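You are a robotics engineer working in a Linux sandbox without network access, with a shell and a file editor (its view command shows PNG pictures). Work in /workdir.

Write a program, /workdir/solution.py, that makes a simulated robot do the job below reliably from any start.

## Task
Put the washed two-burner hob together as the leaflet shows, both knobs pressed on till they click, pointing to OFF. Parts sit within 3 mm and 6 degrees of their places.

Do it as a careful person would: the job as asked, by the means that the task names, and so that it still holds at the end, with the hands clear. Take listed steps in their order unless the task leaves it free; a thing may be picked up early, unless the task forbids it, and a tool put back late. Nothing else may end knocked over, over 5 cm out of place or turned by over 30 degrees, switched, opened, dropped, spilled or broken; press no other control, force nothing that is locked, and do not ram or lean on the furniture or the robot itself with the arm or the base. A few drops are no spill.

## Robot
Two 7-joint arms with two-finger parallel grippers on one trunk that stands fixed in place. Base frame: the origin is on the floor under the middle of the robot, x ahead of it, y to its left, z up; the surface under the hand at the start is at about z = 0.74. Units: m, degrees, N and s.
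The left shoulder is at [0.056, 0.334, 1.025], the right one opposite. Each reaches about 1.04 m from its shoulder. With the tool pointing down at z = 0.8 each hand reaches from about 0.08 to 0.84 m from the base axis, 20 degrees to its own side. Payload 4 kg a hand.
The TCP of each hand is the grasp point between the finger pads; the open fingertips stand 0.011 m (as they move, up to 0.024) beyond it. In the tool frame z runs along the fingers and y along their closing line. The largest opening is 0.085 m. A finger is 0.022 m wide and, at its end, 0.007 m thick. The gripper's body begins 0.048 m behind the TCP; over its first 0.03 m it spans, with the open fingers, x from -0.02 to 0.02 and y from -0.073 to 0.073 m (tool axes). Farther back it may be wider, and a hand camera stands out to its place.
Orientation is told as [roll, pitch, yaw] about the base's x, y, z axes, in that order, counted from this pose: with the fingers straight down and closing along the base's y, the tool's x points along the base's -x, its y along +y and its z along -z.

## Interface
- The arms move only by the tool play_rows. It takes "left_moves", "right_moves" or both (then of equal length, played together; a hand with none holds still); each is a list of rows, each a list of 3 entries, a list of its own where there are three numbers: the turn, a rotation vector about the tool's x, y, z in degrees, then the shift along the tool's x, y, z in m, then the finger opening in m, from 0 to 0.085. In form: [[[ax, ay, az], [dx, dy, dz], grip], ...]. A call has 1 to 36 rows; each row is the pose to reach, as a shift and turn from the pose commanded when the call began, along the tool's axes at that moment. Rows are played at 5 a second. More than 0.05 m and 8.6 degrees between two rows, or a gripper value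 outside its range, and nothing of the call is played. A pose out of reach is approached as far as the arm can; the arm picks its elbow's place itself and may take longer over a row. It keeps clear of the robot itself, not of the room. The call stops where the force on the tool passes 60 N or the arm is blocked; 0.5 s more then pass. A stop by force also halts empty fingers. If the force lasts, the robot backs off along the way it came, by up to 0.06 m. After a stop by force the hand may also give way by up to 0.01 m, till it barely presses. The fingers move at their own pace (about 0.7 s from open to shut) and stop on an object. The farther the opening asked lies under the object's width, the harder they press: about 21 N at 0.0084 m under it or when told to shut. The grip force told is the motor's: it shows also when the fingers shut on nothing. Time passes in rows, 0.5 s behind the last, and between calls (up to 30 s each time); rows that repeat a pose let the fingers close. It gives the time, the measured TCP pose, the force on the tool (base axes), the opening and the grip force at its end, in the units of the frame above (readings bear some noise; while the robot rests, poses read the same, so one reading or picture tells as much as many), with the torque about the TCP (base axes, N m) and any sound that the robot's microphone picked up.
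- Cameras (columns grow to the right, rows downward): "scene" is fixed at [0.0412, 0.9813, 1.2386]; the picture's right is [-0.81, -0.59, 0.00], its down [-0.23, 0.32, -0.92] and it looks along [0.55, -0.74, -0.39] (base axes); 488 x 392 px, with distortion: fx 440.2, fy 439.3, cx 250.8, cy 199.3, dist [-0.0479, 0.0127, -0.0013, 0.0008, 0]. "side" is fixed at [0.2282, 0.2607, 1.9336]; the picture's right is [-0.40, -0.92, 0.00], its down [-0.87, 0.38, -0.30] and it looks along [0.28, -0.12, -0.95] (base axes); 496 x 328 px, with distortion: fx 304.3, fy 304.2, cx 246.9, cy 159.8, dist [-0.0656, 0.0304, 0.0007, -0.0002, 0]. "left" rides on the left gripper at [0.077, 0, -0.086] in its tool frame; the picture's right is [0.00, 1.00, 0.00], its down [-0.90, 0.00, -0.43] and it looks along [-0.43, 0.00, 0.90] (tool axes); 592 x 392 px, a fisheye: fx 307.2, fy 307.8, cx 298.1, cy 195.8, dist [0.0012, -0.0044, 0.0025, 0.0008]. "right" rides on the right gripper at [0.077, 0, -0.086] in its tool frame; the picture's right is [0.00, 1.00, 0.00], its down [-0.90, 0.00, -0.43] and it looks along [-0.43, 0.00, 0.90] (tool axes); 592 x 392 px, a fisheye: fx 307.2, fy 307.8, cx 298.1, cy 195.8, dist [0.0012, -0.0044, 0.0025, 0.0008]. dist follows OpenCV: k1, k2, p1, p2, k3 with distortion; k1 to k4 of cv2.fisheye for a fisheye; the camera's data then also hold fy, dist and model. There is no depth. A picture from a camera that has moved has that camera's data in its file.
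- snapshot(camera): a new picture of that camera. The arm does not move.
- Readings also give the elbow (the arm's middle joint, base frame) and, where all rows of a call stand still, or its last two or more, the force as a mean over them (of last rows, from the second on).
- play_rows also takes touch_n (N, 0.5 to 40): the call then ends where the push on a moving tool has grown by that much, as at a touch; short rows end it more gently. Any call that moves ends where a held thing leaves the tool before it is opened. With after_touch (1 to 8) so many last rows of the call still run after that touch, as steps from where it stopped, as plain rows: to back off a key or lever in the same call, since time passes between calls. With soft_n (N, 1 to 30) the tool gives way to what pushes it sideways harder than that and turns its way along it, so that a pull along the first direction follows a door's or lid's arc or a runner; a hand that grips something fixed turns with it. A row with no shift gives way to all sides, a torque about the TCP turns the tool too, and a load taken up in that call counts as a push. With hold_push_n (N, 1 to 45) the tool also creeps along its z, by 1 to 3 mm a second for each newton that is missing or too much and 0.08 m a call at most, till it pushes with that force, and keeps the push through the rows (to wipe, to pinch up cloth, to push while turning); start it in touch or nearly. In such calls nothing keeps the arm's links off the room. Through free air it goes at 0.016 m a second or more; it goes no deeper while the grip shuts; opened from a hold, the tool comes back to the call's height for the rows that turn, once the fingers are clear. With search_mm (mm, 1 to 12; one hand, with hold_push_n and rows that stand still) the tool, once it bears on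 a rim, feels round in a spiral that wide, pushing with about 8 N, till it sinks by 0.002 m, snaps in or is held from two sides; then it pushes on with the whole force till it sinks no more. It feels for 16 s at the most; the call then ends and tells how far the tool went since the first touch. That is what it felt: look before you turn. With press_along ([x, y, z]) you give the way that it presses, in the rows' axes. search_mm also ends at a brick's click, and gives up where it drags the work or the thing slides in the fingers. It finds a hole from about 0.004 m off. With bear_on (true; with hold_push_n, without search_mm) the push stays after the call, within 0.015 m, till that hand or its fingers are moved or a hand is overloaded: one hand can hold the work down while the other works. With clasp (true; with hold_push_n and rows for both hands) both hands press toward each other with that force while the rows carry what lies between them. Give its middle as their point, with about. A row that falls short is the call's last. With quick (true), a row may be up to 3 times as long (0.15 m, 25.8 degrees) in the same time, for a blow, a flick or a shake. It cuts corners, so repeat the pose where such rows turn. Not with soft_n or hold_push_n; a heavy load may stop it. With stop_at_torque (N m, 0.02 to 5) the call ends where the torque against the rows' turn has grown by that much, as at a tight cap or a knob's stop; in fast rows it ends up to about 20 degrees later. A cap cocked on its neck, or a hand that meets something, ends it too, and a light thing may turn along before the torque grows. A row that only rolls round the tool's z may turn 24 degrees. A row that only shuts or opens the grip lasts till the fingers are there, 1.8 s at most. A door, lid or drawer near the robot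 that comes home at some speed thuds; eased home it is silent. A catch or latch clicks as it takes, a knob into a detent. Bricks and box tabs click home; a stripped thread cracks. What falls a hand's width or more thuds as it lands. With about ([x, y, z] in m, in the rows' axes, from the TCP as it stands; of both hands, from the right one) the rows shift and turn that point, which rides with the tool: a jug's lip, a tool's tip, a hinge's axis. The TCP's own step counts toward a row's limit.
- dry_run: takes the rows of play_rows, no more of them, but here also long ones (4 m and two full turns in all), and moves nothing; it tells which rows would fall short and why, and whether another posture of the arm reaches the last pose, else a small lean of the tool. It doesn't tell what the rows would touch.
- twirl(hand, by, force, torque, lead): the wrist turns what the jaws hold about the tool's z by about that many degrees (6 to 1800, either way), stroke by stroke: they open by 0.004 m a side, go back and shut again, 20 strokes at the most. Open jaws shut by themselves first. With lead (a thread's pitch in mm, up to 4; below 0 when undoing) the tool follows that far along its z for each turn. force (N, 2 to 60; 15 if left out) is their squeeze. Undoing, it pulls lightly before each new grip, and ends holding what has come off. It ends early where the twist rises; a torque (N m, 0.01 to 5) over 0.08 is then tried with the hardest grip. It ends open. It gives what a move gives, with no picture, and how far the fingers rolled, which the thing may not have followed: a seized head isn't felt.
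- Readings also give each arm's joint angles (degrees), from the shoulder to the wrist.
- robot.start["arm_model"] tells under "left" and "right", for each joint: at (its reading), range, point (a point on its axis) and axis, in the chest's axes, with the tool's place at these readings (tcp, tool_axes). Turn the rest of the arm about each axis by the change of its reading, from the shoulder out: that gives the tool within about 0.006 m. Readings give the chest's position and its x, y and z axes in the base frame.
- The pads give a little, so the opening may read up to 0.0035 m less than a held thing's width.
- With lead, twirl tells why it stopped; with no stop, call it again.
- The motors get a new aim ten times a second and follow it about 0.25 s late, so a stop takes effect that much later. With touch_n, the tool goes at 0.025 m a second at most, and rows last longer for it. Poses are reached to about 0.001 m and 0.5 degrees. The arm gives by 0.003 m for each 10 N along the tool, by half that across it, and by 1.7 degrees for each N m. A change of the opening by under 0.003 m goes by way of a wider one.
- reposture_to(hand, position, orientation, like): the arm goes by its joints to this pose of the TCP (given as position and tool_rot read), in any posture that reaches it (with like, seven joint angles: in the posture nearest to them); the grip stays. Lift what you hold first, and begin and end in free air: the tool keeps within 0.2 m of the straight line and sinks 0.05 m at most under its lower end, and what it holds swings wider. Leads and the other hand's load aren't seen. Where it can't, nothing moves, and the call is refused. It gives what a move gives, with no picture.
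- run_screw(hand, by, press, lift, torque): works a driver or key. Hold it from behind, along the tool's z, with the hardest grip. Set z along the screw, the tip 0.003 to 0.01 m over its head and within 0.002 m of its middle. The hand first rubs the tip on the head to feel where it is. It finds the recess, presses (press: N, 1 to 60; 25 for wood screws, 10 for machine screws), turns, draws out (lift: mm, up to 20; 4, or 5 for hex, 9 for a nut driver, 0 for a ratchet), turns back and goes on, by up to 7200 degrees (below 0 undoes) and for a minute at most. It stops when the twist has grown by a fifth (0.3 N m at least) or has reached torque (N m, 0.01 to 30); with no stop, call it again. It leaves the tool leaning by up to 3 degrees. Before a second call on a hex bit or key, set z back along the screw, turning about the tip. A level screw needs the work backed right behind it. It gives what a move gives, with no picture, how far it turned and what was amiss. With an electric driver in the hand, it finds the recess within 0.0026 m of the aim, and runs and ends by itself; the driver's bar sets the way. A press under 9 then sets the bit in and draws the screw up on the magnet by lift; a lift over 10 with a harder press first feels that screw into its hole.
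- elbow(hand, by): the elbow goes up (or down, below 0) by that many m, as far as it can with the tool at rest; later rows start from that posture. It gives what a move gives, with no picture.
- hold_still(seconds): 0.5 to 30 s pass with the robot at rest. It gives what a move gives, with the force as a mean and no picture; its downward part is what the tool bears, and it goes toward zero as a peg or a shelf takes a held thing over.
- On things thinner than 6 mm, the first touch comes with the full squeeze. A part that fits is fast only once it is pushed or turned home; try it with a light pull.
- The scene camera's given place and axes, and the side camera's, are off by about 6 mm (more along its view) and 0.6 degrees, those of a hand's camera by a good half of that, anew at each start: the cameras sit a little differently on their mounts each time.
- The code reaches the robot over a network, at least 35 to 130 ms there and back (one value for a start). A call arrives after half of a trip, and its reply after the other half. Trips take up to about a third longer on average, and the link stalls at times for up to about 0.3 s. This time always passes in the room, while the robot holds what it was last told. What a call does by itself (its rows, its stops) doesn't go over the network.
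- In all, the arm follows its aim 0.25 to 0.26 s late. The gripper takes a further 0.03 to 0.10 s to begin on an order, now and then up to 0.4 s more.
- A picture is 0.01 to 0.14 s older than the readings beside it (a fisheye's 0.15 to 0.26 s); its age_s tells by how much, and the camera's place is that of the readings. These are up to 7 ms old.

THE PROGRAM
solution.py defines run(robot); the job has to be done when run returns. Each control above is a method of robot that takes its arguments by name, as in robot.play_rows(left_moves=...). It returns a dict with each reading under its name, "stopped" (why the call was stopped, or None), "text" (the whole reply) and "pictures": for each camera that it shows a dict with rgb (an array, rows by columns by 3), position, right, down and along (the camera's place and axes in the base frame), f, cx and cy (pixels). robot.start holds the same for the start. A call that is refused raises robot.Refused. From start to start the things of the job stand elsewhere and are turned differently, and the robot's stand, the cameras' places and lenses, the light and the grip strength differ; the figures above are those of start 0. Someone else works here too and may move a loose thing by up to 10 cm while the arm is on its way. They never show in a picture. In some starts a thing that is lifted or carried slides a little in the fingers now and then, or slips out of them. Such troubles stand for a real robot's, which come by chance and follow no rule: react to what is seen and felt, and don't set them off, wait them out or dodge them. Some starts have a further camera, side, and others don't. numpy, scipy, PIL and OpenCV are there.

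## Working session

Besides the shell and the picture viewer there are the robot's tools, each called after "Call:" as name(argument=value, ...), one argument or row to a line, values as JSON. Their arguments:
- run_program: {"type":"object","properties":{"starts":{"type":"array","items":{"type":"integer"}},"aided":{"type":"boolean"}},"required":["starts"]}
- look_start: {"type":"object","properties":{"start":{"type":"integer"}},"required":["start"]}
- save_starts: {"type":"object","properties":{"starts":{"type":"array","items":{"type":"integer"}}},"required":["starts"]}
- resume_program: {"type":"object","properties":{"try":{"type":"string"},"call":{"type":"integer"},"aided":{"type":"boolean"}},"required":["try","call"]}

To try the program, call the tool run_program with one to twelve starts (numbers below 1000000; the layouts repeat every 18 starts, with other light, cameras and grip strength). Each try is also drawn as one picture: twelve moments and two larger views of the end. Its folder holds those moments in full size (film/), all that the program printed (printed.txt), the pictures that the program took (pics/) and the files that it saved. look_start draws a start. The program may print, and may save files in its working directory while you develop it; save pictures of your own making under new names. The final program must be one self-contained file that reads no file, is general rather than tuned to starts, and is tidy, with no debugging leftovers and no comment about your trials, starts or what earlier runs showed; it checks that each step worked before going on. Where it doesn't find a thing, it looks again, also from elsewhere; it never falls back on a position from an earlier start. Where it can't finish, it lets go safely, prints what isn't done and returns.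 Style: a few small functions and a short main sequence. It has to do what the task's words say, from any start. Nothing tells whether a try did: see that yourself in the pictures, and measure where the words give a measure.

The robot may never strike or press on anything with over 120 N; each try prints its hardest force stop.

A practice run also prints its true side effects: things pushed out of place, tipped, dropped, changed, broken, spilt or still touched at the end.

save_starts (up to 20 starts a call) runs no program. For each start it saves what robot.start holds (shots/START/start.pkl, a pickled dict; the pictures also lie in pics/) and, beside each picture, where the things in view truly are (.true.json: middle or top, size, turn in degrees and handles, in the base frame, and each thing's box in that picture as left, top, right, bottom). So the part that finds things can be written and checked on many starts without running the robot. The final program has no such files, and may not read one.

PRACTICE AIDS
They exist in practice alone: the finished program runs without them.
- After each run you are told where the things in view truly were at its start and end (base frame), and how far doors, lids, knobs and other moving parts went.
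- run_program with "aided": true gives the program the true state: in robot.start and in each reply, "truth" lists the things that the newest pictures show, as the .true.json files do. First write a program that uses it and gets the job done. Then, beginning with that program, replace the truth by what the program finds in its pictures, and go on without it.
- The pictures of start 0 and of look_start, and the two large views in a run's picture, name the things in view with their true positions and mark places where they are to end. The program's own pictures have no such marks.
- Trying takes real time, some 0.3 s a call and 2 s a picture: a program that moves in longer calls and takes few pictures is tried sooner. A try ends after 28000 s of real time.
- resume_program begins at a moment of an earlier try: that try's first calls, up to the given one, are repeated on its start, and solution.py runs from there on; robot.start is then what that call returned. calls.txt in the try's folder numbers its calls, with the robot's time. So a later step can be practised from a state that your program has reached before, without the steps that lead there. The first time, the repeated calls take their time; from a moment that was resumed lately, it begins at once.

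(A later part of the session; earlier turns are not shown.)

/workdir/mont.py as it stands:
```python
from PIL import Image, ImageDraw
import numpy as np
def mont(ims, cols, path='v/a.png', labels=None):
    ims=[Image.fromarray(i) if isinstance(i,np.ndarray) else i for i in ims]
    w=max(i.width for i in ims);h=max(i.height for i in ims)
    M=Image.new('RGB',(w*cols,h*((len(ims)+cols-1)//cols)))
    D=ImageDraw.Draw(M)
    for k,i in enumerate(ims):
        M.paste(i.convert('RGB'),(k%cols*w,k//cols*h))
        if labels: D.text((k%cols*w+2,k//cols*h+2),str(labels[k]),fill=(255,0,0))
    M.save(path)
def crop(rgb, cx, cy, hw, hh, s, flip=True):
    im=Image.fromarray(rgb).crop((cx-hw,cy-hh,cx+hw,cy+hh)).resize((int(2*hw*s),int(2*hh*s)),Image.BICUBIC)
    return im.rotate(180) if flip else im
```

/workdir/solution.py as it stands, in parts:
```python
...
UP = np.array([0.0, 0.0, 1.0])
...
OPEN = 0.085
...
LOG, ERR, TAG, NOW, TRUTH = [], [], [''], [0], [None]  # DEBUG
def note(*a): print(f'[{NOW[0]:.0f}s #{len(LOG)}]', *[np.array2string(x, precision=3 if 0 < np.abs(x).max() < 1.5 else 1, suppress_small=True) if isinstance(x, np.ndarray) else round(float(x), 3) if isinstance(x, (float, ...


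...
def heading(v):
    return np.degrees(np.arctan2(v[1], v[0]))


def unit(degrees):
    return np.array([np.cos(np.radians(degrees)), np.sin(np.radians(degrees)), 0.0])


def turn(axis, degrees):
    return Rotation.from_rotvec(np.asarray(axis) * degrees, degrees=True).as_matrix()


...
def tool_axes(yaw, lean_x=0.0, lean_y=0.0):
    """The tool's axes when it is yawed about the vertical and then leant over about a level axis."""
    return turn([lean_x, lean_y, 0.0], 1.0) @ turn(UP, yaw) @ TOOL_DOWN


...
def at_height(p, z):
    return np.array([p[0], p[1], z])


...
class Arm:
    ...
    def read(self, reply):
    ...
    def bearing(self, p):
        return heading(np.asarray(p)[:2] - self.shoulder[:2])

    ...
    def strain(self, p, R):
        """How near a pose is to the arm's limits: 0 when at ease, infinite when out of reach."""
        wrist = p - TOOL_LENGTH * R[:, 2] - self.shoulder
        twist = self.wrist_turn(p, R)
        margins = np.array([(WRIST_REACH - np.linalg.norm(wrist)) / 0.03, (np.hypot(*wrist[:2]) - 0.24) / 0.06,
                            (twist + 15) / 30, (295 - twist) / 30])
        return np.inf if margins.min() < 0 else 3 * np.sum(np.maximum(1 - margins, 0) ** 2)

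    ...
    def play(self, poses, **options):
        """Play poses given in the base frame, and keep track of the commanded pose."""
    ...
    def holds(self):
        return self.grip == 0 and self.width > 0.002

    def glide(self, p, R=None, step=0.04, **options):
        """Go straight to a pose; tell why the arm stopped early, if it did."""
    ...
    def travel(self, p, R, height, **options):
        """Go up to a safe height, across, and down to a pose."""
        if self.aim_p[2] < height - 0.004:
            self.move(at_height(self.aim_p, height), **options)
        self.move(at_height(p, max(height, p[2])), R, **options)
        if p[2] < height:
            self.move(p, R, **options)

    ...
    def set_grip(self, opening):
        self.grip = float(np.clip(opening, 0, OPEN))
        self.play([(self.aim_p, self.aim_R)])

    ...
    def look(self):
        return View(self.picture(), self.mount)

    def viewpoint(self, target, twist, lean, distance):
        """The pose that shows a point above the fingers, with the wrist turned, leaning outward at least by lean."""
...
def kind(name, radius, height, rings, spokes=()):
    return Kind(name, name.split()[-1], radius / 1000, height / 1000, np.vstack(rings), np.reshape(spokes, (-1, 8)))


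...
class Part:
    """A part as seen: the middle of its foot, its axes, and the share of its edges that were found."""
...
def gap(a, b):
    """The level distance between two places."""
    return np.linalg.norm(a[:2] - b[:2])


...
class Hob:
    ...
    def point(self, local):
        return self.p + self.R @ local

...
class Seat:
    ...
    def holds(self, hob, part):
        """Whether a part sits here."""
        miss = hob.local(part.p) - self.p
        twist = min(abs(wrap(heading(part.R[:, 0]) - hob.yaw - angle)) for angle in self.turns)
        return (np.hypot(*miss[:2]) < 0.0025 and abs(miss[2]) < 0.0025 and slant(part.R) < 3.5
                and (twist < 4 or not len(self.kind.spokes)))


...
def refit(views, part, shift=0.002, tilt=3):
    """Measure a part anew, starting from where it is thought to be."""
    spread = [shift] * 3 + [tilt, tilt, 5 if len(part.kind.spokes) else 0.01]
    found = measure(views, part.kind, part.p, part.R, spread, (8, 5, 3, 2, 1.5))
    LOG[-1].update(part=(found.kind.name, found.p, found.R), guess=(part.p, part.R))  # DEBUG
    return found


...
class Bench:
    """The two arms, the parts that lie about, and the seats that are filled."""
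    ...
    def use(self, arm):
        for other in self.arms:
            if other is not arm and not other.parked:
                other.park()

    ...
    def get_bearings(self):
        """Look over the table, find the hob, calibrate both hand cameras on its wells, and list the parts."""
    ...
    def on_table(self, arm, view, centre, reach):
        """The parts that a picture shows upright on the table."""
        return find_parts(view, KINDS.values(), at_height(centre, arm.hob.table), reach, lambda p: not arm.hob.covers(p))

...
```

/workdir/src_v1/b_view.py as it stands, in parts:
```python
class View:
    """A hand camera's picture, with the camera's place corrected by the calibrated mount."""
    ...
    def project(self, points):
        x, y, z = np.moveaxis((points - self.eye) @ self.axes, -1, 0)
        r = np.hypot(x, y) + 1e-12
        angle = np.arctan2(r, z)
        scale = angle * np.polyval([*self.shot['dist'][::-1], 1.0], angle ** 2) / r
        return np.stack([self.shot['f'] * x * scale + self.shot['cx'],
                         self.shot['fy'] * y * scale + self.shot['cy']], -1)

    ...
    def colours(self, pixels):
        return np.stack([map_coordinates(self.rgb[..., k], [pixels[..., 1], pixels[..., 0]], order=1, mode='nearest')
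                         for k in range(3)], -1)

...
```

View /workdir/v/a.png

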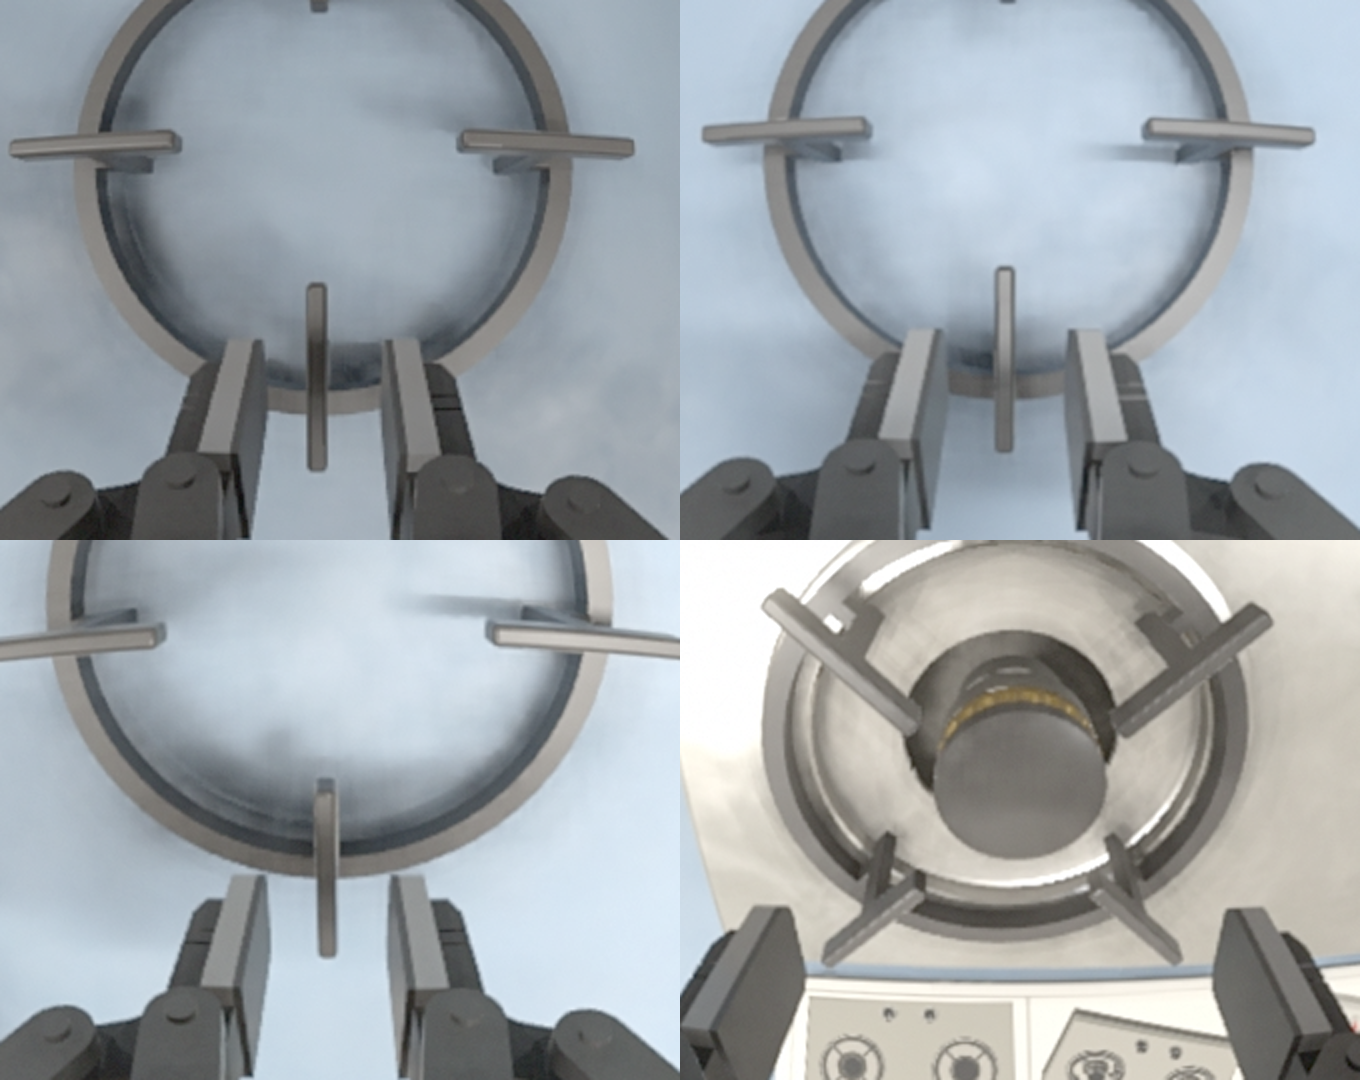

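```bash
cd /workdir && cat > exp2.py <<'EOF'

def truth_of(arm, word, near):
    r = arm.robot.snapshot(camera=arm.name)
    c = [t for t in r['truth'] if word in t['name'] and gap(np.array(t['centre']), near) < 0.14]
    return min(c, key=lambda t: gap(np.array(t['centre']), near)) if c else dict(tilt=-1, yaw=0, foot_top_z=[0, 0])

def stress(arm, word, near):
    out = []
    p = arm.aim_p
    for amp in (0, 0.04, 0.08, 0.12):
        if amp:
            arm.play([(p + amp * k * UP, arm.aim_R) for k in (1, 1, 0, 0, 1, 1, 0, 0, 0)], quick=True)
        else:
            arm.read(arm.robot.hold_still(seconds=4)); out.append(f"fz {arm.force[2]:.2f} T {np.round(arm.reply[arm.name + '_wrist_torque'], 2)} F {arm.reply[arm.name + '_finger_force']}")
        t = truth_of(arm, word, near)
        out.append(f"{t['tilt']}/{arm.width * 1000:.1f}")
        if t['tilt'] > 10 or not arm.holds(): break
    return ' '.join(out)

def locate(bench, arm, name, near):
    arm.grip = OPEN
    arm.travel(*arm.viewpoint(at_height(near, 0.74), 90, 10, 0.24), 0.88)
    return min([q for q in bench.on_table(arm, arm.look(), near, 0.12) if q.kind.name == name], key=lambda q: gap(q.p, near))

def trial(arm, word, part, p, R, opening):
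    arm.grip = opening
    arm.travel(p + 0.05 * UP, R, p[2] + 0.06)
    arm.glide(p + 0.004 * UP, step=0.005, touch_n=3)
    st = arm.glide(arm.aim_p + p - arm.p, step=0.002, touch_n=3)
    arm.set_grip(0)
    w = arm.width
    arm.glide(p + 0.045 * UP, step=0.015)
    s = stress(arm, word, part.p)
    arm.glide(p + 0.001 * UP, step=0.005, touch_n=8)
    arm.set_grip(opening)
    arm.glide(p + 0.06 * UP)
    return f'stop {bool(st)} w {w * 1000:.1f} | {s}'

def run(robot):
    bench = Bench(robot)
    try:
        bench.get_bearings()
        arm = bench.arms[0]
        part = max([p for p in bench.loose if p.kind.name == 'dish'], key=lambda p: p.p[1])
        for phase, tip, alpha, lean in [(11, 4, 0, 0), (0, 4, 0, 0), (5, 4, 0, 0), (11, 7, 0, 0), (11, 6, 8, 0), (0, 6, 8, 0), (0, 8, 12, 0), (11, 8, 12, 0), (11, 6, 0, 16), (0, 4, 5, 0), (11, 4, 5, 0)]:
            part = locate(bench, arm, 'dish', part.p); part.p[2] = arm.hob.table
            yaw = truth_of(arm, 'dish', part.p)['yaw']
            a = arm.bearing(part.p) + 80
            a += (yaw + phase - a + 11.25) % 22.5 - 11.25
            R0 = tool_axes(a)
            out = R0[:, 1] * np.sign(R0[:, 1] @ (arm.shoulder - part.p))
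            R = turn(np.cross(out, UP), alpha) @ R0 @ turn([0, 1, 0], lean)
            y = R[:, 1] * np.sign(R[:, 1] @ out)
            p = part.p + 0.0625 * out + tip / 1000 * UP + 0.008 * y - 0.0242 * R[:, 2]
            note('dish phase', phase, 'tip', tip, 'alpha', alpha, 'lean', lean, trial(arm, 'dish', part, p, R, 0.03))
        part = max([p for p in bench.loose if p.kind.name == 'rest'], key=lambda p: p.p[1])
        for r, tip, lean in [(55, 29, 24), (43, 33, 24), (48, 22, 24), (56, 22, 24), (38, 31, 32), (44, 24, 40), (50, 12, 24)]:
            part = locate(bench, arm, 'rest', part.p); part.p[2] = arm.hob.table
            k = min(range(4), key=lambda k: (part.R @ unit(90 * k)) @ (part.p - arm.shoulder))
            out = part.R @ unit(90 * k)
            R = turn(np.cross(out, UP), -lean) @ tool_axes(heading(out))
            p = part.p + r / 1000 * out + tip / 1000 * UP - 0.0242 * R[:, 2]
            note('rest r', r, 'tip', tip, 'lean', lean, arm.strain(p, R), R[:, 2] @ out, trial(arm, 'rest', part, p, R, 0.025))
    except Trouble as trouble:
        print(trouble)
    finally:
        pickle.dump(LOG, open('log.pkl', 'wb'))
EOF
cat src/*.py exp2.py > solution.py
```

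```text
(no output)
```

Call:
run_program(
  starts=[0],
  aided=true,
)

```text
start 0: the program ran to its end; ended at 660 s after 397 calls; force stops 0; side effects: none; picture: runs/015_start0/film.png
truly, at the start (base frame, m): big burner cup middle [0.479, 0.561, 0.758], turned 19.0 degrees; spill dish middle [0.673, 0.562, 0.746], turned 87.0 degrees; big flame crown middle [0.461, -0.004, 0.748], turned -94.0 degrees; big burner disc middle [0.459, 0.408, 0.747], turned -116.0 degrees; pot rest middle [0.893, 0.491, 0.763], turned 169.0 degrees; small burner cup middle [0.446, -0.109, 0.758], turned -61.0 degrees; spill dish middle [0.584, -0.239, 0.746], turned -91.0 degrees; small flame crown middle [0.476, 0.311, 0.748], turned 3.0 degrees; small burner disc middle [0.447, -0.22, 0.747], turned 79.0 degrees; pot rest middle [0.792, -0.311, 0.763], turned 46.0 degrees; control knob middle [0.424, 0.084, 0.751], turned -16.0 degrees; control knob middle [0.485, 0.121, 0.751], turned -79.0 degrees; two-burner hob middle [0.671, 0.122, 0.779], turned -90.0 degrees
truly, at the end (base frame, m): big burner cup middle [0.479, 0.561, 0.758], turned 19.0 degrees; spill dish middle [0.658, 0.57, 0.746], turned 71.0 degrees; big flame crown middle [0.461, -0.004, 0.748], turned -94.0 degrees; big burner disc middle [0.459, 0.408, 0.747], turned -116.0 degrees; pot rest middle [0.9, 0.479, 0.763], turned 170.0 degrees; small burner cup middle [0.446, -0.109, 0.758], turned -61.0 degrees; spill dish middle [0.584, -0.239, 0.746], turned -91.0 degrees; small flame crown middle [0.476, 0.311, 0.748], turned 3.0 degrees; small burner disc middle [0.447, -0.22, 0.747], turned 79.0 degrees; pot rest middle [0.792, -0.311, 0.763], turned 46.0 degrees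; control knob middle [0.424, 0.084, 0.751], turned -16.0 degrees; control knob middle [0.485, 0.121, 0.751], turned -79.0 degrees; two-burner hob middle [0.671, 0.122, 0.779], turned -90.0 degrees; hob leaflet middle [0.946, 0.047, 0.873], turned -89.0 degrees
3s #18] dish phase 0 tip 4 alpha 0 lean 0 stop False w 17.2 | fz 0.00 T [-0.02  0.04 -0.01] F 20.6 4/17.2 5/17.2 0/0.0
[209s #19] dish phase 5 tip 4 alpha 0 lean 0 stop False w 16.4 | fz 1.10 T [ 0.04 -0.09 -0.03] F 21.1 20/14.7
[239s #20] dish phase 11 tip 7 alpha 0 lean 0 stop False w 14.6 | fz -1.20 T [-0.01  0.03 -0.01] F 21.4 3/14.6 5/14.6 5/14.6 5/14.6
[264s #21] STOP stopped in row 9 (left hand): the held thing left the tool; the commanded pose is now the measured one
[264s #21] resync left [-1.6 -1.1  0.5] [-0.192  0.503  0.199]
[269s #21] dish phase 11 tip 6 alpha 8 lean 0 stop False w 15.7 | fz -0.50 T [-0.01  0.    0.02] F 20.5 7/15.1 7/14.9 0/0.0
[296s #22] dish phase 0 tip 6 alpha 8 lean 0 stop False w 18.3 | fz -1.10 T [-0.01  0.05 -0.01] F 21.1 8/17.2 23/16.5
[317s #23] resync left [0.444 1.002 0.   ] [-0.015  0.099 -0.1  ]
[319s #23] dish phase 0 tip 8 alpha 12 lean 0 stop False w 18.0 | fz -0.80 T [-0.02  0.    0.  ] F 16.1 0/0.2
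[348s #24] dish phase 11 tip 8 alpha 12 lean 0 stop False w 0.0 | fz -0.10 T [-0.01  0.01 -0.01] F 15.7 0/0.0
[372s #25] dish phase 11 tip 6 alpha 0 lean 16 stop False w 14.7 | fz 1.20 T [ 0.04 -0.13 -0.01] F 21.0 19/14.2
[398s #26] dish phase 0 tip 4 alpha 5 lean 0 stop False w 18.0 | fz -1.30 T [0.02 0.05 0.01] F 20.5 10/17.1 23/16.3
[424s #27] STOP stopped in row 9 (left hand): the held thing left the tool; the commanded pose is now the measured one
[424s #27] resync left [-2.3  1.  -3.2] [-0.072 -0.122  0.1  ]
[429s #27] dish phase 11 tip 4 alpha 5 lean 0 stop False w 15.6 | fz -0.50 T [-0.01  0.04  0.  ] F 21.0 9/14.6 10/14.6 0/0.0
[459s #28] rest r 55 tip 29 lean 24 0.012 -0.405 stop False w 4.9 | fz -2.50 T [-0.08  0.11  0.02] F 19.7 18/4.9
[489s #29] resync left [ 0.062 -0.463  0.   ] [-0.124  0.518 -0.176]
[490s #29] rest r 43 tip 33 lean 24 0.509 -0.405 stop False w 4.9 | fz -2.10 T [-0.06  0.1   0.01] F 20.0 0/4.9 0/0.0
[523s #30] rest r 48 tip 22 lean 24 0.254 -0.405 stop False w 4.8 | fz -2.10 T [-0.06  0.09 -0.01] F 19.4 24/4.8
[552s #31] rest r 56 tip 22 lean 24 0.01 -0.405 stop False w 5.3 | fz 0.00 T [ 0.06 -0.05  0.  ] F 19.2 22/4.9
[592s #32] rest r 38 tip 31 lean 32 0.0 -0.528 stop False w 4.8 | fz -2.50 T [-0.09  0.12  0.03] F 19.6 0/4.8 0/4.8 2/4.8 2/4.8
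[631s #33] rest r 44 tip 24 lean 40 0.0 -0.642 stop False w 4.9 | fz -2.40 T [-0.04  0.1   0.  ] F 19.4 5/4.9 7/4.9 9/4.9 10/4.9
[660s #34] rest r 50 tip 12 lean 24 0.549 -0.405 stop False w 5.0 | fz -2.50 T [-0.08  0.12 -0.01] F 19.0 13/4.9
```

```bash
cd /workdir; ls runs | tail -3; grep -E "dish phase|rest r" runs/015_start0/printed.txt | cut -c1-200
```

```text
014_start0
014_start2
015_start0
[154s #17] dish phase 11 tip 4 alpha 0 lean 0 stop False w 15.1 | fz -0.40 T [-0.01  0.11  0.  ] F 20.5 2/15.1 3/15.1 5/15.1 5/15.1
[183s #18] dish phase 0 tip 4 alpha 0 lean 0 stop False w 17.2 | fz 0.00 T [-0.02  0.04 -0.01] F 20.6 4/17.2 5/17.2 0/0.0
[209s #19] dish phase 5 tip 4 alpha 0 lean 0 stop False w 16.4 | fz 1.10 T [ 0.04 -0.09 -0.03] F 21.1 20/14.7
[239s #20] dish phase 11 tip 7 alpha 0 lean 0 stop False w 14.6 | fz -1.20 T [-0.01  0.03 -0.01] F 21.4 3/14.6 5/14.6 5/14.6 5/14.6
[269s #21] dish phase 11 tip 6 alpha 8 lean 0 stop False w 15.7 | fz -0.50 T [-0.01  0.    0.02] F 20.5 7/15.1 7/14.9 0/0.0
[296s #22] dish phase 0 tip 6 alpha 8 lean 0 stop False w 18.3 | fz -1.10 T [-0.01  0.05 -0.01] F 21.1 8/17.2 23/16.5
[319s #23] dish phase 0 tip 8 alpha 12 lean 0 stop False w 18.0 | fz -0.80 T [-0.02  0.    0.  ] F 16.1 0/0.2
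[348s #24] dish phase 11 tip 8 alpha 12 lean 0 stop False w 0.0 | fz -0.10 T [-0.01  0.01 -0.01] F 15.7 0/0.0
[372s #25] dish phase 11 tip 6 alpha 0 lean 16 stop False w 14.7 | fz 1.20 T [ 0.04 -0.13 -0.01] F 21.0 19/14.2
[398s #26] dish phase 0 tip 4 alpha 5 lean 0 stop False w 18.0 | fz -1.30 T [0.02 0.05 0.01] F 20.5 10/17.1 23/16.3
[429s #27] dish phase 11 tip 4 alpha 5 lean 0 stop False w 15.6 | fz -0.50 T [-0.01  0.04  0.  ] F 21.0 9/14.6 10/14.6 0/0.0
[459s #28] rest r 55 tip 29 lean 24 0.012 -0.405 stop False w 4.9 | fz -2.50 T [-0.08  0.11  0.02] F 19.7 18/4.9
[490s #29] rest r 43 tip 33 lean 24 0.509 -0.405 stop False w 4.9 | fz -2.10 T [-0.06  0.1   0.01] F 20.0 0/4.9 0/0.0
[523s #30] rest r 48 tip 22 lean 24 0.254 -0.405 stop False w 4.8 | fz -2.10 T [-0.06  0.09 -0.01] F 19.4 24/4.8
[552s #31] rest r 56 tip 22 lean 24 0.01 -0.405 stop False w 5.3 | fz 0.00 T [ 0.06 -0.05  0.  ] F 19.2 22/4.9
[592s #32] rest r 38 tip 31 lean 32 0.0 -0.528 stop False w 4.8 | fz -2.50 T [-0.09  0.12  0.03] F 19.6 0/4.8 0/4.8 2/4.8 2/4.8
[631s #33] rest r 44 tip 24 lean 40 0.0 -0.642 stop False w 4.9 | fz -2.40 T [-0.04  0.1   0.  ] F 19.4 5/4.9 7/4.9 9/4.9 10/4.9
[660s #34] rest r 50 tip 12 lean 24 0.549 -0.405 stop False w 5.0 | fz -2.50 T [-0.08  0.12 -0.01] F 19.0 13/4.9
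```

```bash
cd /workdir && python - <<'EOF'
exec(open('/workdir/dev.py').read())
L=pickle.load(open('runs/014_start0/log.pkl','rb')); L2=pickle.load(open('runs/014_start2/log.pkl','rb'))
ims=[]
for s in (L[100],L[103],L2[66],L2[61]):
    v=View(s,s['mount']); n,p,R=s['part']
    row=[]
    for k in range(4):
        out=R@unit(90*k); side=np.cross(UP,out)
        sg=np.sign((v.eye-p)@side)
        if abs((v.eye-p)@side)<0.02: continue
        r,z=np.meshgrid(np.arange(20,90,0.15),np.arange(52,-4,-0.15))
        P=p+r[...,None]/1000*out+z[...,None]/1000*UP+sg*0.0025*side
        im=(255*(np.clip(v.colours(v.project(P)),0,255)/255)**0.5).astype(np.uint8).copy()
        for rr in range(20,90,10): im[:,int((rr-20)/0.15)][::4]=(255,0,0)
        for zz in range(0,52,10): im[int((52-zz)/0.15)][::4]=(255,0,0)
        ims.append(im)
mont(ims[:6],3)
EOF
```

```text
(no output)
```

View /workdir/v/a.png

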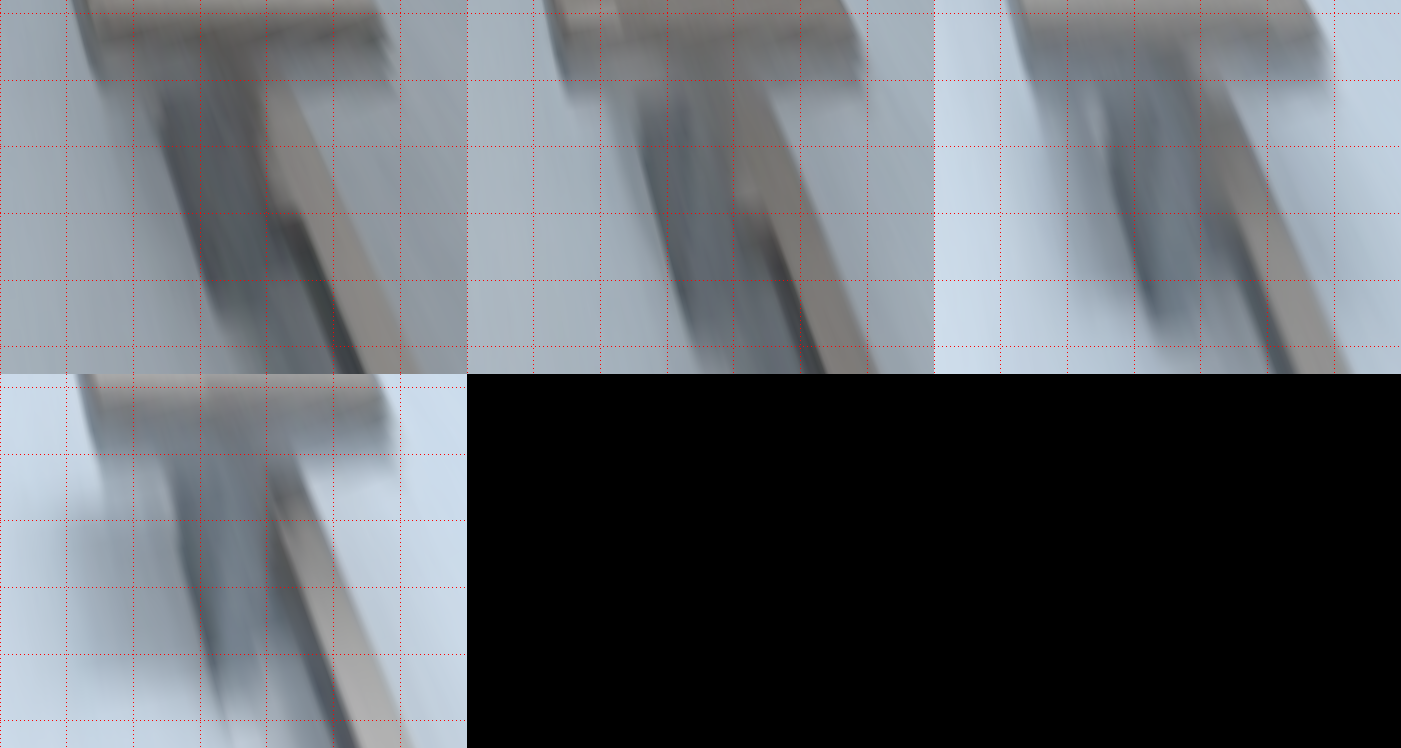

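```bash
cd /workdir && python - <<'EOF'
s=open('exp2.py').read()
s=s[:s.index("        arm = bench.arms[0]\n")]+'''        arm = bench.arms[1]; bench.use(arm)
        part = min([p for p in bench.loose if p.kind.name == 'rest'], key=lambda p: p.p[1])
        def pose(part, r, margin, lean):
            k = min(range(4), key=lambda k: (part.R @ unit(90 * k)) @ (part.p - arm.shoulder))
            out = part.R @ unit(90 * k)
            R = turn(np.cross(out, UP), -lean) @ tool_axes(heading(out))
            d = 4 / np.cos(np.radians(lean)) + 11 * abs(np.tan(np.radians(lean))) + margin
            return part.p + r / 1000 * out + 0.042 * UP + (d / 1000 - 0.0242) * R[:, 2], R
        part = locate(bench, arm, 'rest', part.p); part.p[2] = arm.hob.table
        p, R = pose(part, 46, 2, 32)
        arm.grip = 0.025
        arm.travel(p + 0.03 * UP, R, 0.88); arm.glide(p, step=0.005); arm.set_grip(0)
        target = arm.hob.point([0, -0.135, -0.008])
        arm.glide(p + 0.12 * UP); arm.glide(p + target - part.p + 0.06 * UP); note(truth_of(arm, 'rest', target))
        arm.glide(p + target - part.p, step=0.005, touch_n=5); arm.set_grip(0.025); arm.glide(arm.aim_p + 0.06 * UP)
        for r, margin, lean in [(46, 2, 0), (46, 5, 0), (43, 2, 0), (49, 2, 0), (46, 2, 16), (46, 2, 24), (46, 5, 24), (43, 3, 32), (49, 3, 32), (46, 2, 40), (46, 3, -16), (46, 0, 8)]:
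            arm.grip = OPEN
            arm.travel(*arm.viewpoint(target, 180, 10, 0.22), 0.88)
            t = truth_of(arm, 'rest', target)
            part = refit([arm.look()], Part(part.kind, at_height(t['centre'], target[2]), turn(UP, t['yaw'] + 45), 0), 0.003, 0.1)
            note('part', part.p - target, part.share, t)
            if part.share < 0.5: break
            part.p[2] = target[2]
            p, R = pose(part, r, margin, lean)
            note('rest r', r, 'margin', margin, 'lean', lean, arm.strain(p, R), trial(arm, 'rest', part, p, R, 0.025))
    except Trouble as trouble:
        print(trouble)
    finally:
        pickle.dump(LOG, open('log.pkl', 'wb'))
'''
open('exp3.py','w').write(s)
EOF
cat src/*.py exp3.py > solution.py
```

```text
(no output)
```

Call:
run_program(
  starts=[0],
  aided=true,
)

```text
start 0: the program ran to its end; ended at 181 s after 91 calls; force stops 0; side effects: none; picture: runs/016_start0/film.png
truly, at the start (base frame, m): big burner cup middle [0.479, 0.561, 0.758], turned 19.0 degrees; spill dish middle [0.673, 0.562, 0.746], turned 87.0 degrees; big flame crown middle [0.461, -0.004, 0.748], turned -94.0 degrees; big burner disc middle [0.459, 0.408, 0.747], turned -116.0 degrees; pot rest middle [0.893, 0.491, 0.763], turned 169.0 degrees; small burner cup middle [0.446, -0.109, 0.758], turned -61.0 degrees; spill dish middle [0.584, -0.239, 0.746], turned -91.0 degrees; small flame crown middle [0.476, 0.311, 0.748], turned 3.0 degrees; small burner disc middle [0.447, -0.22, 0.747], turned 79.0 degrees; pot rest middle [0.792, -0.311, 0.763], turned 46.0 degrees; control knob middle [0.424, 0.084, 0.751], turned -16.0 degrees; control knob middle [0.485, 0.121, 0.751], turned -79.0 degrees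; two-burner hob middle [0.671, 0.122, 0.779], turned -90.0 degrees
truly, at the end (base frame, m): big burner cup middle [0.479, 0.561, 0.758], turned 19.0 degrees; spill dish middle [0.673, 0.562, 0.746], turned 87.0 degrees; big flame crown middle [0.461, -0.004, 0.748], turned -94.0 degrees; big burner disc middle [0.459, 0.408, 0.747], turned -116.0 degrees; pot rest middle [0.893, 0.491, 0.763], turned 169.0 degrees; small burner cup middle [0.446, -0.109, 0.758], turned -61.0 degrees; spill dish middle [0.584, -0.239, 0.746], turned -91.0 degrees; small flame crown middle [0.476, 0.311, 0.748], turned 3.0 degrees; small burner disc middle [0.447, -0.22, 0.747], turned 79.0 degrees; pot rest middle [0.647, -0.014, 0.829], turned 48.0 degrees; control knob middle [0.424, 0.084, 0.751], turned -16.0 degrees; control knob middle [0.485, 0.121, 0.751], turned -79.0 degrees; two-burner hob middle [0.671, 0.123, 0.779], turned -90.0 degrees; hob leaflet middle [0.946, 0.047, 0.873], turned -89.0 degrees
[58s #12] cal right [ 2.2  1.9  2.1 -0.2  0.1 -0.4] [691.  121.8 806.1] -0.009 1 0.906
[90s #16] cal left [ 3.  -0.8  2.5 -0.3 -0.  -0.2] [692.8 121.5 804.2] 0.009 1 0.94
[90s #16] seen 12 [(0.88, 'rest'), (0.89, 'dish'), (0.89, 'rest')]
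[154s #17] {'name': 'pot rest', 'centre': [0.671, -0.014, 0.86], 'size': [0.146, 0.146, 0.046], 'yaw': 55.0, 'tilt': 43, 'foot_top_z': [0.773, 0.948]}
[162s #18] part [-0.043 -0.001  0.007] 0.772 {'name': 'pot rest', 'centre': [0.648, -0.014, 0.829], 'size': [0.146, 0.146, 0.046], 'yaw': 47.0, 'tilt': 0, 'foot_top_z': [0.806, 0.852]}
[179s #18] rest r 46 margin 2 lean 0 0.0 stop False w 4.8 | fz -2.50 T [0.01 0.08 0.03] F 19.3 14/4.8
[181s #19] part [-0.048 -0.002 -0.003] 0.428 {'name': 'pot rest', 'centre': [0.647, -0.014, 0.829], 'size': [0.146, 0.146, 0.046], 'yaw': 48.0, 'tilt': 16, 'foot_top_z': [0.779, 0.879]}
```

```bash
cd /workdir && python - <<'EOF'
s=open('exp2.py').read()
s=s[:s.index("        arm = bench.arms[0]\n")]+'''        arm = bench.arms[1]; bench.use(arm)
        part = min([p for p in bench.loose if p.kind.name == 'rest'], key=lambda p: p.p[1])
        def pose(part, r, margin, lean):
            k = min(range(4), key=lambda k: (part.R @ unit(90 * k)) @ (part.p - arm.shoulder))
            out = part.R @ unit(90 * k)
            R = turn(np.cross(out, UP), -lean) @ tool_axes(heading(out))
            d = 4 / np.cos(np.radians(lean)) + 11 * abs(np.tan(np.radians(lean))) + margin
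            return part.p + r / 1000 * out + 0.042 * UP + (d / 1000 - 0.0242) * R[:, 2], R
        for r, margin, lean in [(46, 2, 32), (46, 2, 32), (43, 2, 32), (46, 0, 32), (43, 0, 32), (40, 2, 32), (46, 5, 32), (46, 2, 24), (43, 0, 24), (46, -2, 24), (44, 1, 40), (46, 2, 32)]:
            part = locate(bench, arm, 'rest', part.p); part.p[2] = arm.hob.table
            p, R = pose(part, r, margin, lean)
            arm.grip = 0.025
            arm.travel(p + 0.05 * UP, R, p[2] + 0.06)
            arm.glide(p + 0.004 * UP, step=0.005, touch_n=3)
            st = arm.glide(arm.aim_p + p - arm.p, step=0.002, touch_n=3)
            miss = (arm.p - p) @ arm.R * 1000
            arm.set_grip(0)
            out = [f'miss {np.round(miss, 1)} w {arm.width * 1000:.1f} F {arm.reply["right_finger_force"]}']
            for q, step in ((0.045 * UP, 0.015), (0.12 * UP, 0.02), (0.12 * UP + [-0.08, 0.05, 0], 0.04), (0.12 * UP, 0.04), (0.06 * UP, 0.04)):
                arm.glide(p + q, step=step)
                t = truth_of(arm, 'rest', part.p)
                out.append(f"{t['tilt']}/{arm.width * 1000:.1f}")
                if not arm.holds(): break
            arm.glide(p + 0.06 * UP); arm.glide(p + 0.001 * UP, step=0.005, touch_n=8); arm.set_grip(0.025); arm.glide(p + 0.06 * UP)
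            note('rest r', r, 'margin', margin, 'lean', lean, *out)
    except Trouble as trouble:
        print(trouble)
    finally:
        pickle.dump(LOG, open('log.pkl', 'wb'))
'''
open('exp3.py','w').write(s)
EOF
cat src/*.py exp3.py > solution.py
```

```text
(no output)
```

Call:
run_program(
  starts=[0,18],
  aided=true,
)

```text
start 0: the program ran to its end; ended at 488 s after 337 calls; force stops 0; side effects: none; picture: runs/017_start0/film.png
truly, at the start (base frame, m): big burner cup middle [0.479, 0.561, 0.758], turned 19.0 degrees; spill dish middle [0.673, 0.562, 0.746], turned 87.0 degrees; big flame crown middle [0.461, -0.004, 0.748], turned -94.0 degrees; big burner disc middle [0.459, 0.408, 0.747], turned -116.0 degrees; pot rest middle [0.893, 0.491, 0.763], turned 169.0 degrees; small burner cup middle [0.446, -0.109, 0.758], turned -61.0 degrees; spill dish middle [0.584, -0.239, 0.746], turned -91.0 degrees; small flame crown middle [0.476, 0.311, 0.748], turned 3.0 degrees; small burner disc middle [0.447, -0.22, 0.747], turned 79.0 degrees; pot rest middle [0.792, -0.311, 0.763], turned 46.0 degrees; control knob middle [0.424, 0.084, 0.751], turned -16.0 degrees; control knob middle [0.485, 0.121, 0.751], turned -79.0 degrees; two-burner hob middle [0.671, 0.122, 0.779], turned -90.0 degrees
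truly, at the end (base frame, m): big burner cup middle [0.479, 0.561, 0.758], turned 19.0 degrees; spill dish middle [0.673, 0.562, 0.746], turned 87.0 degrees; big flame crown middle [0.461, -0.004, 0.748], turned -94.0 degrees; big burner disc middle [0.459, 0.408, 0.747], turned -116.0 degrees; pot rest middle [0.893, 0.491, 0.763], turned 169.0 degrees; small burner cup middle [0.446, -0.109, 0.758], turned -61.0 degrees; spill dish middle [0.584, -0.239, 0.746], turned -91.0 degrees; small flame crown middle [0.476, 0.311, 0.748], turned 3.0 degrees; small burner disc middle [0.447, -0.22, 0.747], turned 79.0 degrees; pot rest middle [0.865, -0.352, 0.763], turned 48.0 degrees; control knob middle [0.424, 0.084, 0.751], turned -16.0 degrees; control knob middle [0.485, 0.121, 0.751], turned -79.0 degrees; hob leaflet middle [0.946, 0.047, 0.873], turned -89.0 degrees
[60s #12] cal right [ 2.2  2.4  1.7 -0.2  0.2 -0.4] [691.  121.8 806.6] -0.024 1 0.908
[91s #16] cal left [ 3.1 -0.4  1.8 -0.3 -0.1 -0.2] [692.6 121.4 805.1] 0.018 1 0.946
[91s #16] seen 12 [(0.88, 'dish'), (0.88, 'rest'), (0.89, 'rest')]
[153s #17] rest r 46 margin 2 lean 32 miss [-0.3 -0.4  0.3] w 0.0 F 16.7 0/0.0
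[183s #18] rest r 46 margin 2 lean 32 miss [-0.4  0.4 -0.3] w 4.8 F 19.1 2/4.8 6/4.8 9/4.8 12/4.8 14/4.8
[213s #19] rest r 43 margin 2 lean 32 miss [-0.1 -0.1 -0. ] w 4.9 F 18.4 0/4.9 0/4.9 0/4.9 0/4.9 0/4.9
[243s #20] rest r 46 margin 0 lean 32 miss [-0.1  0.4 -0.6] w 4.9 F 19.0 0/4.9 0/4.9 1/4.9 1/4.9 1/4.9
[274s #21] rest r 43 margin 0 lean 32 miss [ 0.6  0.6 -0.9] w 4.8 F 19.2 31/4.8 37/4.8 38/4.8 38/4.8 39/4.8
[304s #22] rest r 40 margin 2 lean 32 miss [ 0.8  0.2 -0.3] w 4.7 F 18.6 0/4.7 0/4.7 0/4.7 0/4.7 0/4.7
[336s #23] rest r 46 margin 5 lean 32 miss [ 1.1 -0.2  0.1] w 4.7 F 19.1 0/4.7 0/4.7 0/4.7 0/4.7 0/4.7
[365s #24] rest r 46 margin 2 lean 24 miss [ 0.1 -0.5 -0.2] w 4.7 F 19.5 0/4.7 0/4.7 0/4.7 0/4.7 0/4.7
[397s #25] rest r 43 margin 0 lean 24 miss [ 0.3  0.2 -0.9] w 4.9 F 19.4 1/4.9 1/4.9 2/4.9 2/4.9 2/4.9
[427s #26] rest r 46 margin -2 lean 24 miss [ 0.7 -0.2 -0.1] w 4.7 F 19.0 1/4.7 1/4.7 2/4.7 2/4.7 3/4.7
[457s #27] rest r 44 margin 1 lean 40 miss [ 0.  -0.5 -1.1] w 4.8 F 18.9 0/4.8 0/4.8 0/4.8 0/4.8 0/4.8
[488s #28] rest r 46 margin 2 lean 32 miss [ 0.3  1.1 -0.1] w 4.8 F 18.6 4/4.8 45/4.8 46/4.8 46/4.8 44/4.8

start 18: the program ran to its end; ended at 503 s after 337 calls; force stops 0; side effects: none; picture: runs/017_start18/film.png
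truly, at the start (base frame, m): big burner cup middle [0.478, 0.562, 0.758], turned 19.0 degrees; spill dish middle [0.672, 0.563, 0.746], turned 87.0 degrees; big flame crown middle [0.461, -0.004, 0.748], turned -94.0 degrees; big burner disc middle [0.459, 0.408, 0.747], turned -116.0 degrees; pot rest middle [0.893, 0.491, 0.763], turned 169.0 degrees; small burner cup middle [0.446, -0.108, 0.758], turned -61.0 degrees; spill dish middle [0.584, -0.239, 0.746], turned -91.0 degrees; small flame crown middle [0.475, 0.312, 0.748], turned 3.0 degrees; small burner disc middle [0.447, -0.22, 0.747], turned 79.0 degrees; pot rest middle [0.792, -0.311, 0.763], turned 46.0 degrees; control knob middle [0.424, 0.084, 0.751], turned -16.0 degrees; control knob middle [0.485, 0.121, 0.751], turned -79.0 degrees; two-burner hob middle [0.671, 0.123, 0.779], turned -90.0 degrees
truly, at the end (base frame, m): big burner cup middle [0.478, 0.562, 0.758], turned 19.0 degrees; spill dish middle [0.672, 0.563, 0.746], turned 87.0 degrees; big flame crown middle [0.461, -0.004, 0.748], turned -94.0 degrees; big burner disc middle [0.459, 0.408, 0.747], turned -116.0 degrees; pot rest middle [0.893, 0.491, 0.763], turned 169.0 degrees; small burner cup middle [0.446, -0.108, 0.758], turned -61.0 degrees; spill dish middle [0.584, -0.239, 0.746], turned -91.0 degrees; small flame crown middle [0.475, 0.312, 0.748], turned 3.0 degrees; small burner disc middle [0.447, -0.22, 0.747], turned 79.0 degrees; pot rest middle [0.769, -0.312, 0.763], turned 46.0 degrees; control knob middle [0.424, 0.084, 0.751], turned -16.0 degrees; control knob middle [0.485, 0.121, 0.751], turned -79.0 degrees; hob leaflet middle [0.946, 0.047, 0.873], turned -89.0 degrees; two-burner hob middle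 [0.671, 0.123, 0.779], turned -90.0 degrees
[59s #12] cal right [-2.4  0.8  4.5  0.1 -0.1  0.1] [691.5 123.1 806.5] 0.025 1 0.923
[90s #16] cal left [ 2.4  2.9  5.4 -0.1 -0.2  0. ] [690.4 123.7 803.9] 0.001 1 0.879
[90s #16] seen 12 [(0.85, 'big cup'), (0.85, 'dish'), (0.86, 'rest')]
[159s #17] rest r 46 margin 2 lean 32 miss [-0.1  0.  -0.9] w 4.8 F 19.5 0/4.8 1/4.8 1/4.8 2/4.8 3/4.8
[193s #18] rest r 46 margin 2 lean 32 miss [-0.6  0.5  0.4] w 4.8 F 19.1 0/4.8 0/4.8 0/4.8 0/4.8 0/4.8
[224s #19] rest r 43 margin 2 lean 32 miss [-1.3  1.4 -1.6] w 4.9 F 19.6 0/4.9 0/4.9 0/4.9 0/4.9 25/4.9
[256s #20] rest r 46 margin 0 lean 32 miss [0.  1.4 0. ] w 5.0 F 19.2 0/5.0 0/5.0 0/5.0 0/5.0 0/5.0
[286s #21] rest r 43 margin 0 lean 32 miss [-0.2  0.1 -0.5] w 4.8 F 18.7 2/4.8 5/4.8 47/4.8 50/4.8 46/4.8
[307s #22] STOP stopped in row 1 (right hand): the held thing left the tool; the commanded pose is now the measured one
[307s #22] resync right [1.1 1.9 0. ] [ 0.003 -0.2    0.152]
[311s #22] rest r 40 margin 2 lean 32 miss [0.2 0.3 0.7] w 4.8 F 19.1 0/0.0
[345s #23] rest r 46 margin 5 lean 32 miss [-0.8 -0.7 -0.5] w 4.7 F 19.4 0/4.7 0/4.7 0/4.7 0/4.7 0/4.7
[378s #24] rest r 46 margin 2 lean 24 miss [-0.  -0.6  0.2] w 4.8 F 19.5 0/4.8 0/4.8 0/4.8 0/4.8 0/4.8
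[409s #25] rest r 43 margin 0 lean 24 miss [ 0.1 -0.7  0.2] w 4.8 F 18.8 1/4.8 2/4.8 2/4.8 3/4.8 4/4.8
[442s #26] rest r 46 margin -2 lean 24 miss [ 0.  -0.4 -0.2] w 4.8 F 19.1 0/4.8 0/4.8 0/4.8 0/4.8 0/4.8
[472s #27] rest r 44 margin 1 lean 40 miss [-0.7 -0.4 -0.7] w 4.7 F 18.2 0/4.7 0/4.7 0/4.7 0/4.7 0/4.7
[503s #28] rest r 46 margin 2 lean 32 miss [0.6 1.4 0. ] w 5.0 F 19.0 1/5.0 3/5.0 4/5.0 6/5.0 29/5.0
```

```bash
cd /workdir && python - <<'EOF'
s=open('exp2.py').read()
s=s[:s.index("        arm = bench.arms[0]\n")]+'''        arm = bench.arms[1]; bench.use(arm)
        part = min([p for p in bench.loose if p.kind.name == 'rest'], key=lambda p: p.p[1])
        def pose(part, depth, lean):
            k = min(range(4), key=lambda k: (part.R @ unit(90 * k))[1])
            out = part.R @ unit(90 * k)
            R = turn(out, lean) @ tool_axes(heading(out) - 90 + 180 * flip)
            return part.p + 0.057 * out + 0.042 * UP + (depth / 1000 - 0.022) * R[:, 2], R
        flip = 0
        for i, (depth, lean) in enumerate([(8, 40), (8, 40), (8, 16), (6, 16), (6, 16), (8, 24), (5, 24), (6, 40), (6, 40), (4, 32), (6, 8), (6, 48)]):
            for _ in range(2): part = locate(bench, arm, 'rest', part.p)
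            part.p[2] = arm.hob.table
            p, R = pose(part, depth, lean)
            if arm.strain(p, R) > 10: note('skip', depth, lean); continue
            arm.grip = 0.06
            arm.travel(p + 0.05 * UP, R, p[2] + 0.06)
            arm.glide(p + 0.004 * UP, step=0.005, touch_n=3)
            st = arm.glide(arm.aim_p + p - arm.p, step=0.002, touch_n=3)
            miss = (arm.p - p) @ arm.R * 1000
            arm.set_grip(0)
            out = [f'miss {np.round(miss, 1)} w {arm.width * 1000:.1f} F {arm.reply["right_finger_force"]}']
            for q, step in ((0.045 * UP, 0.015), (0.12 * UP, 0.02), (0.12 * UP + [-0.08, 0.05, 0], 0.04), (0.12 * UP, 0.04), (0.045 * UP, 0.04)):
                arm.glide(p + q, step=step)
                t = truth_of(arm, 'rest', part.p)
                out.append(f"{t['tilt']}/{arm.width * 1000:.1f}")
                if not arm.holds(): break
            if arm.holds(): out.append(stress(arm, 'rest', part.p))
            shift = at_height([0.715, -0.325] - part.p[:2], 0) * arm.holds()
            p = p + shift; part.p = part.p + shift
            arm.glide(p + 0.04 * UP); arm.glide(p + 0.001 * UP, step=0.005, touch_n=8); arm.set_grip(0.06); arm.glide(p + 0.06 * UP)
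            note('rest depth', depth, 'lean', lean, *out)
    except Trouble as trouble:
        print(trouble)
    finally:
        pickle.dump(LOG, open('log.pkl', 'wb'))
'''
s=s.replace("            for _ in range(2): part = locate(bench, arm, 'rest', part.p)\n","            part = locate(bench, arm, 'rest', part.p)\n")
open('exp3.py','w').write(s)
EOF
cat src/*.py exp3.py > solution.py
```

```text
(no output)
```

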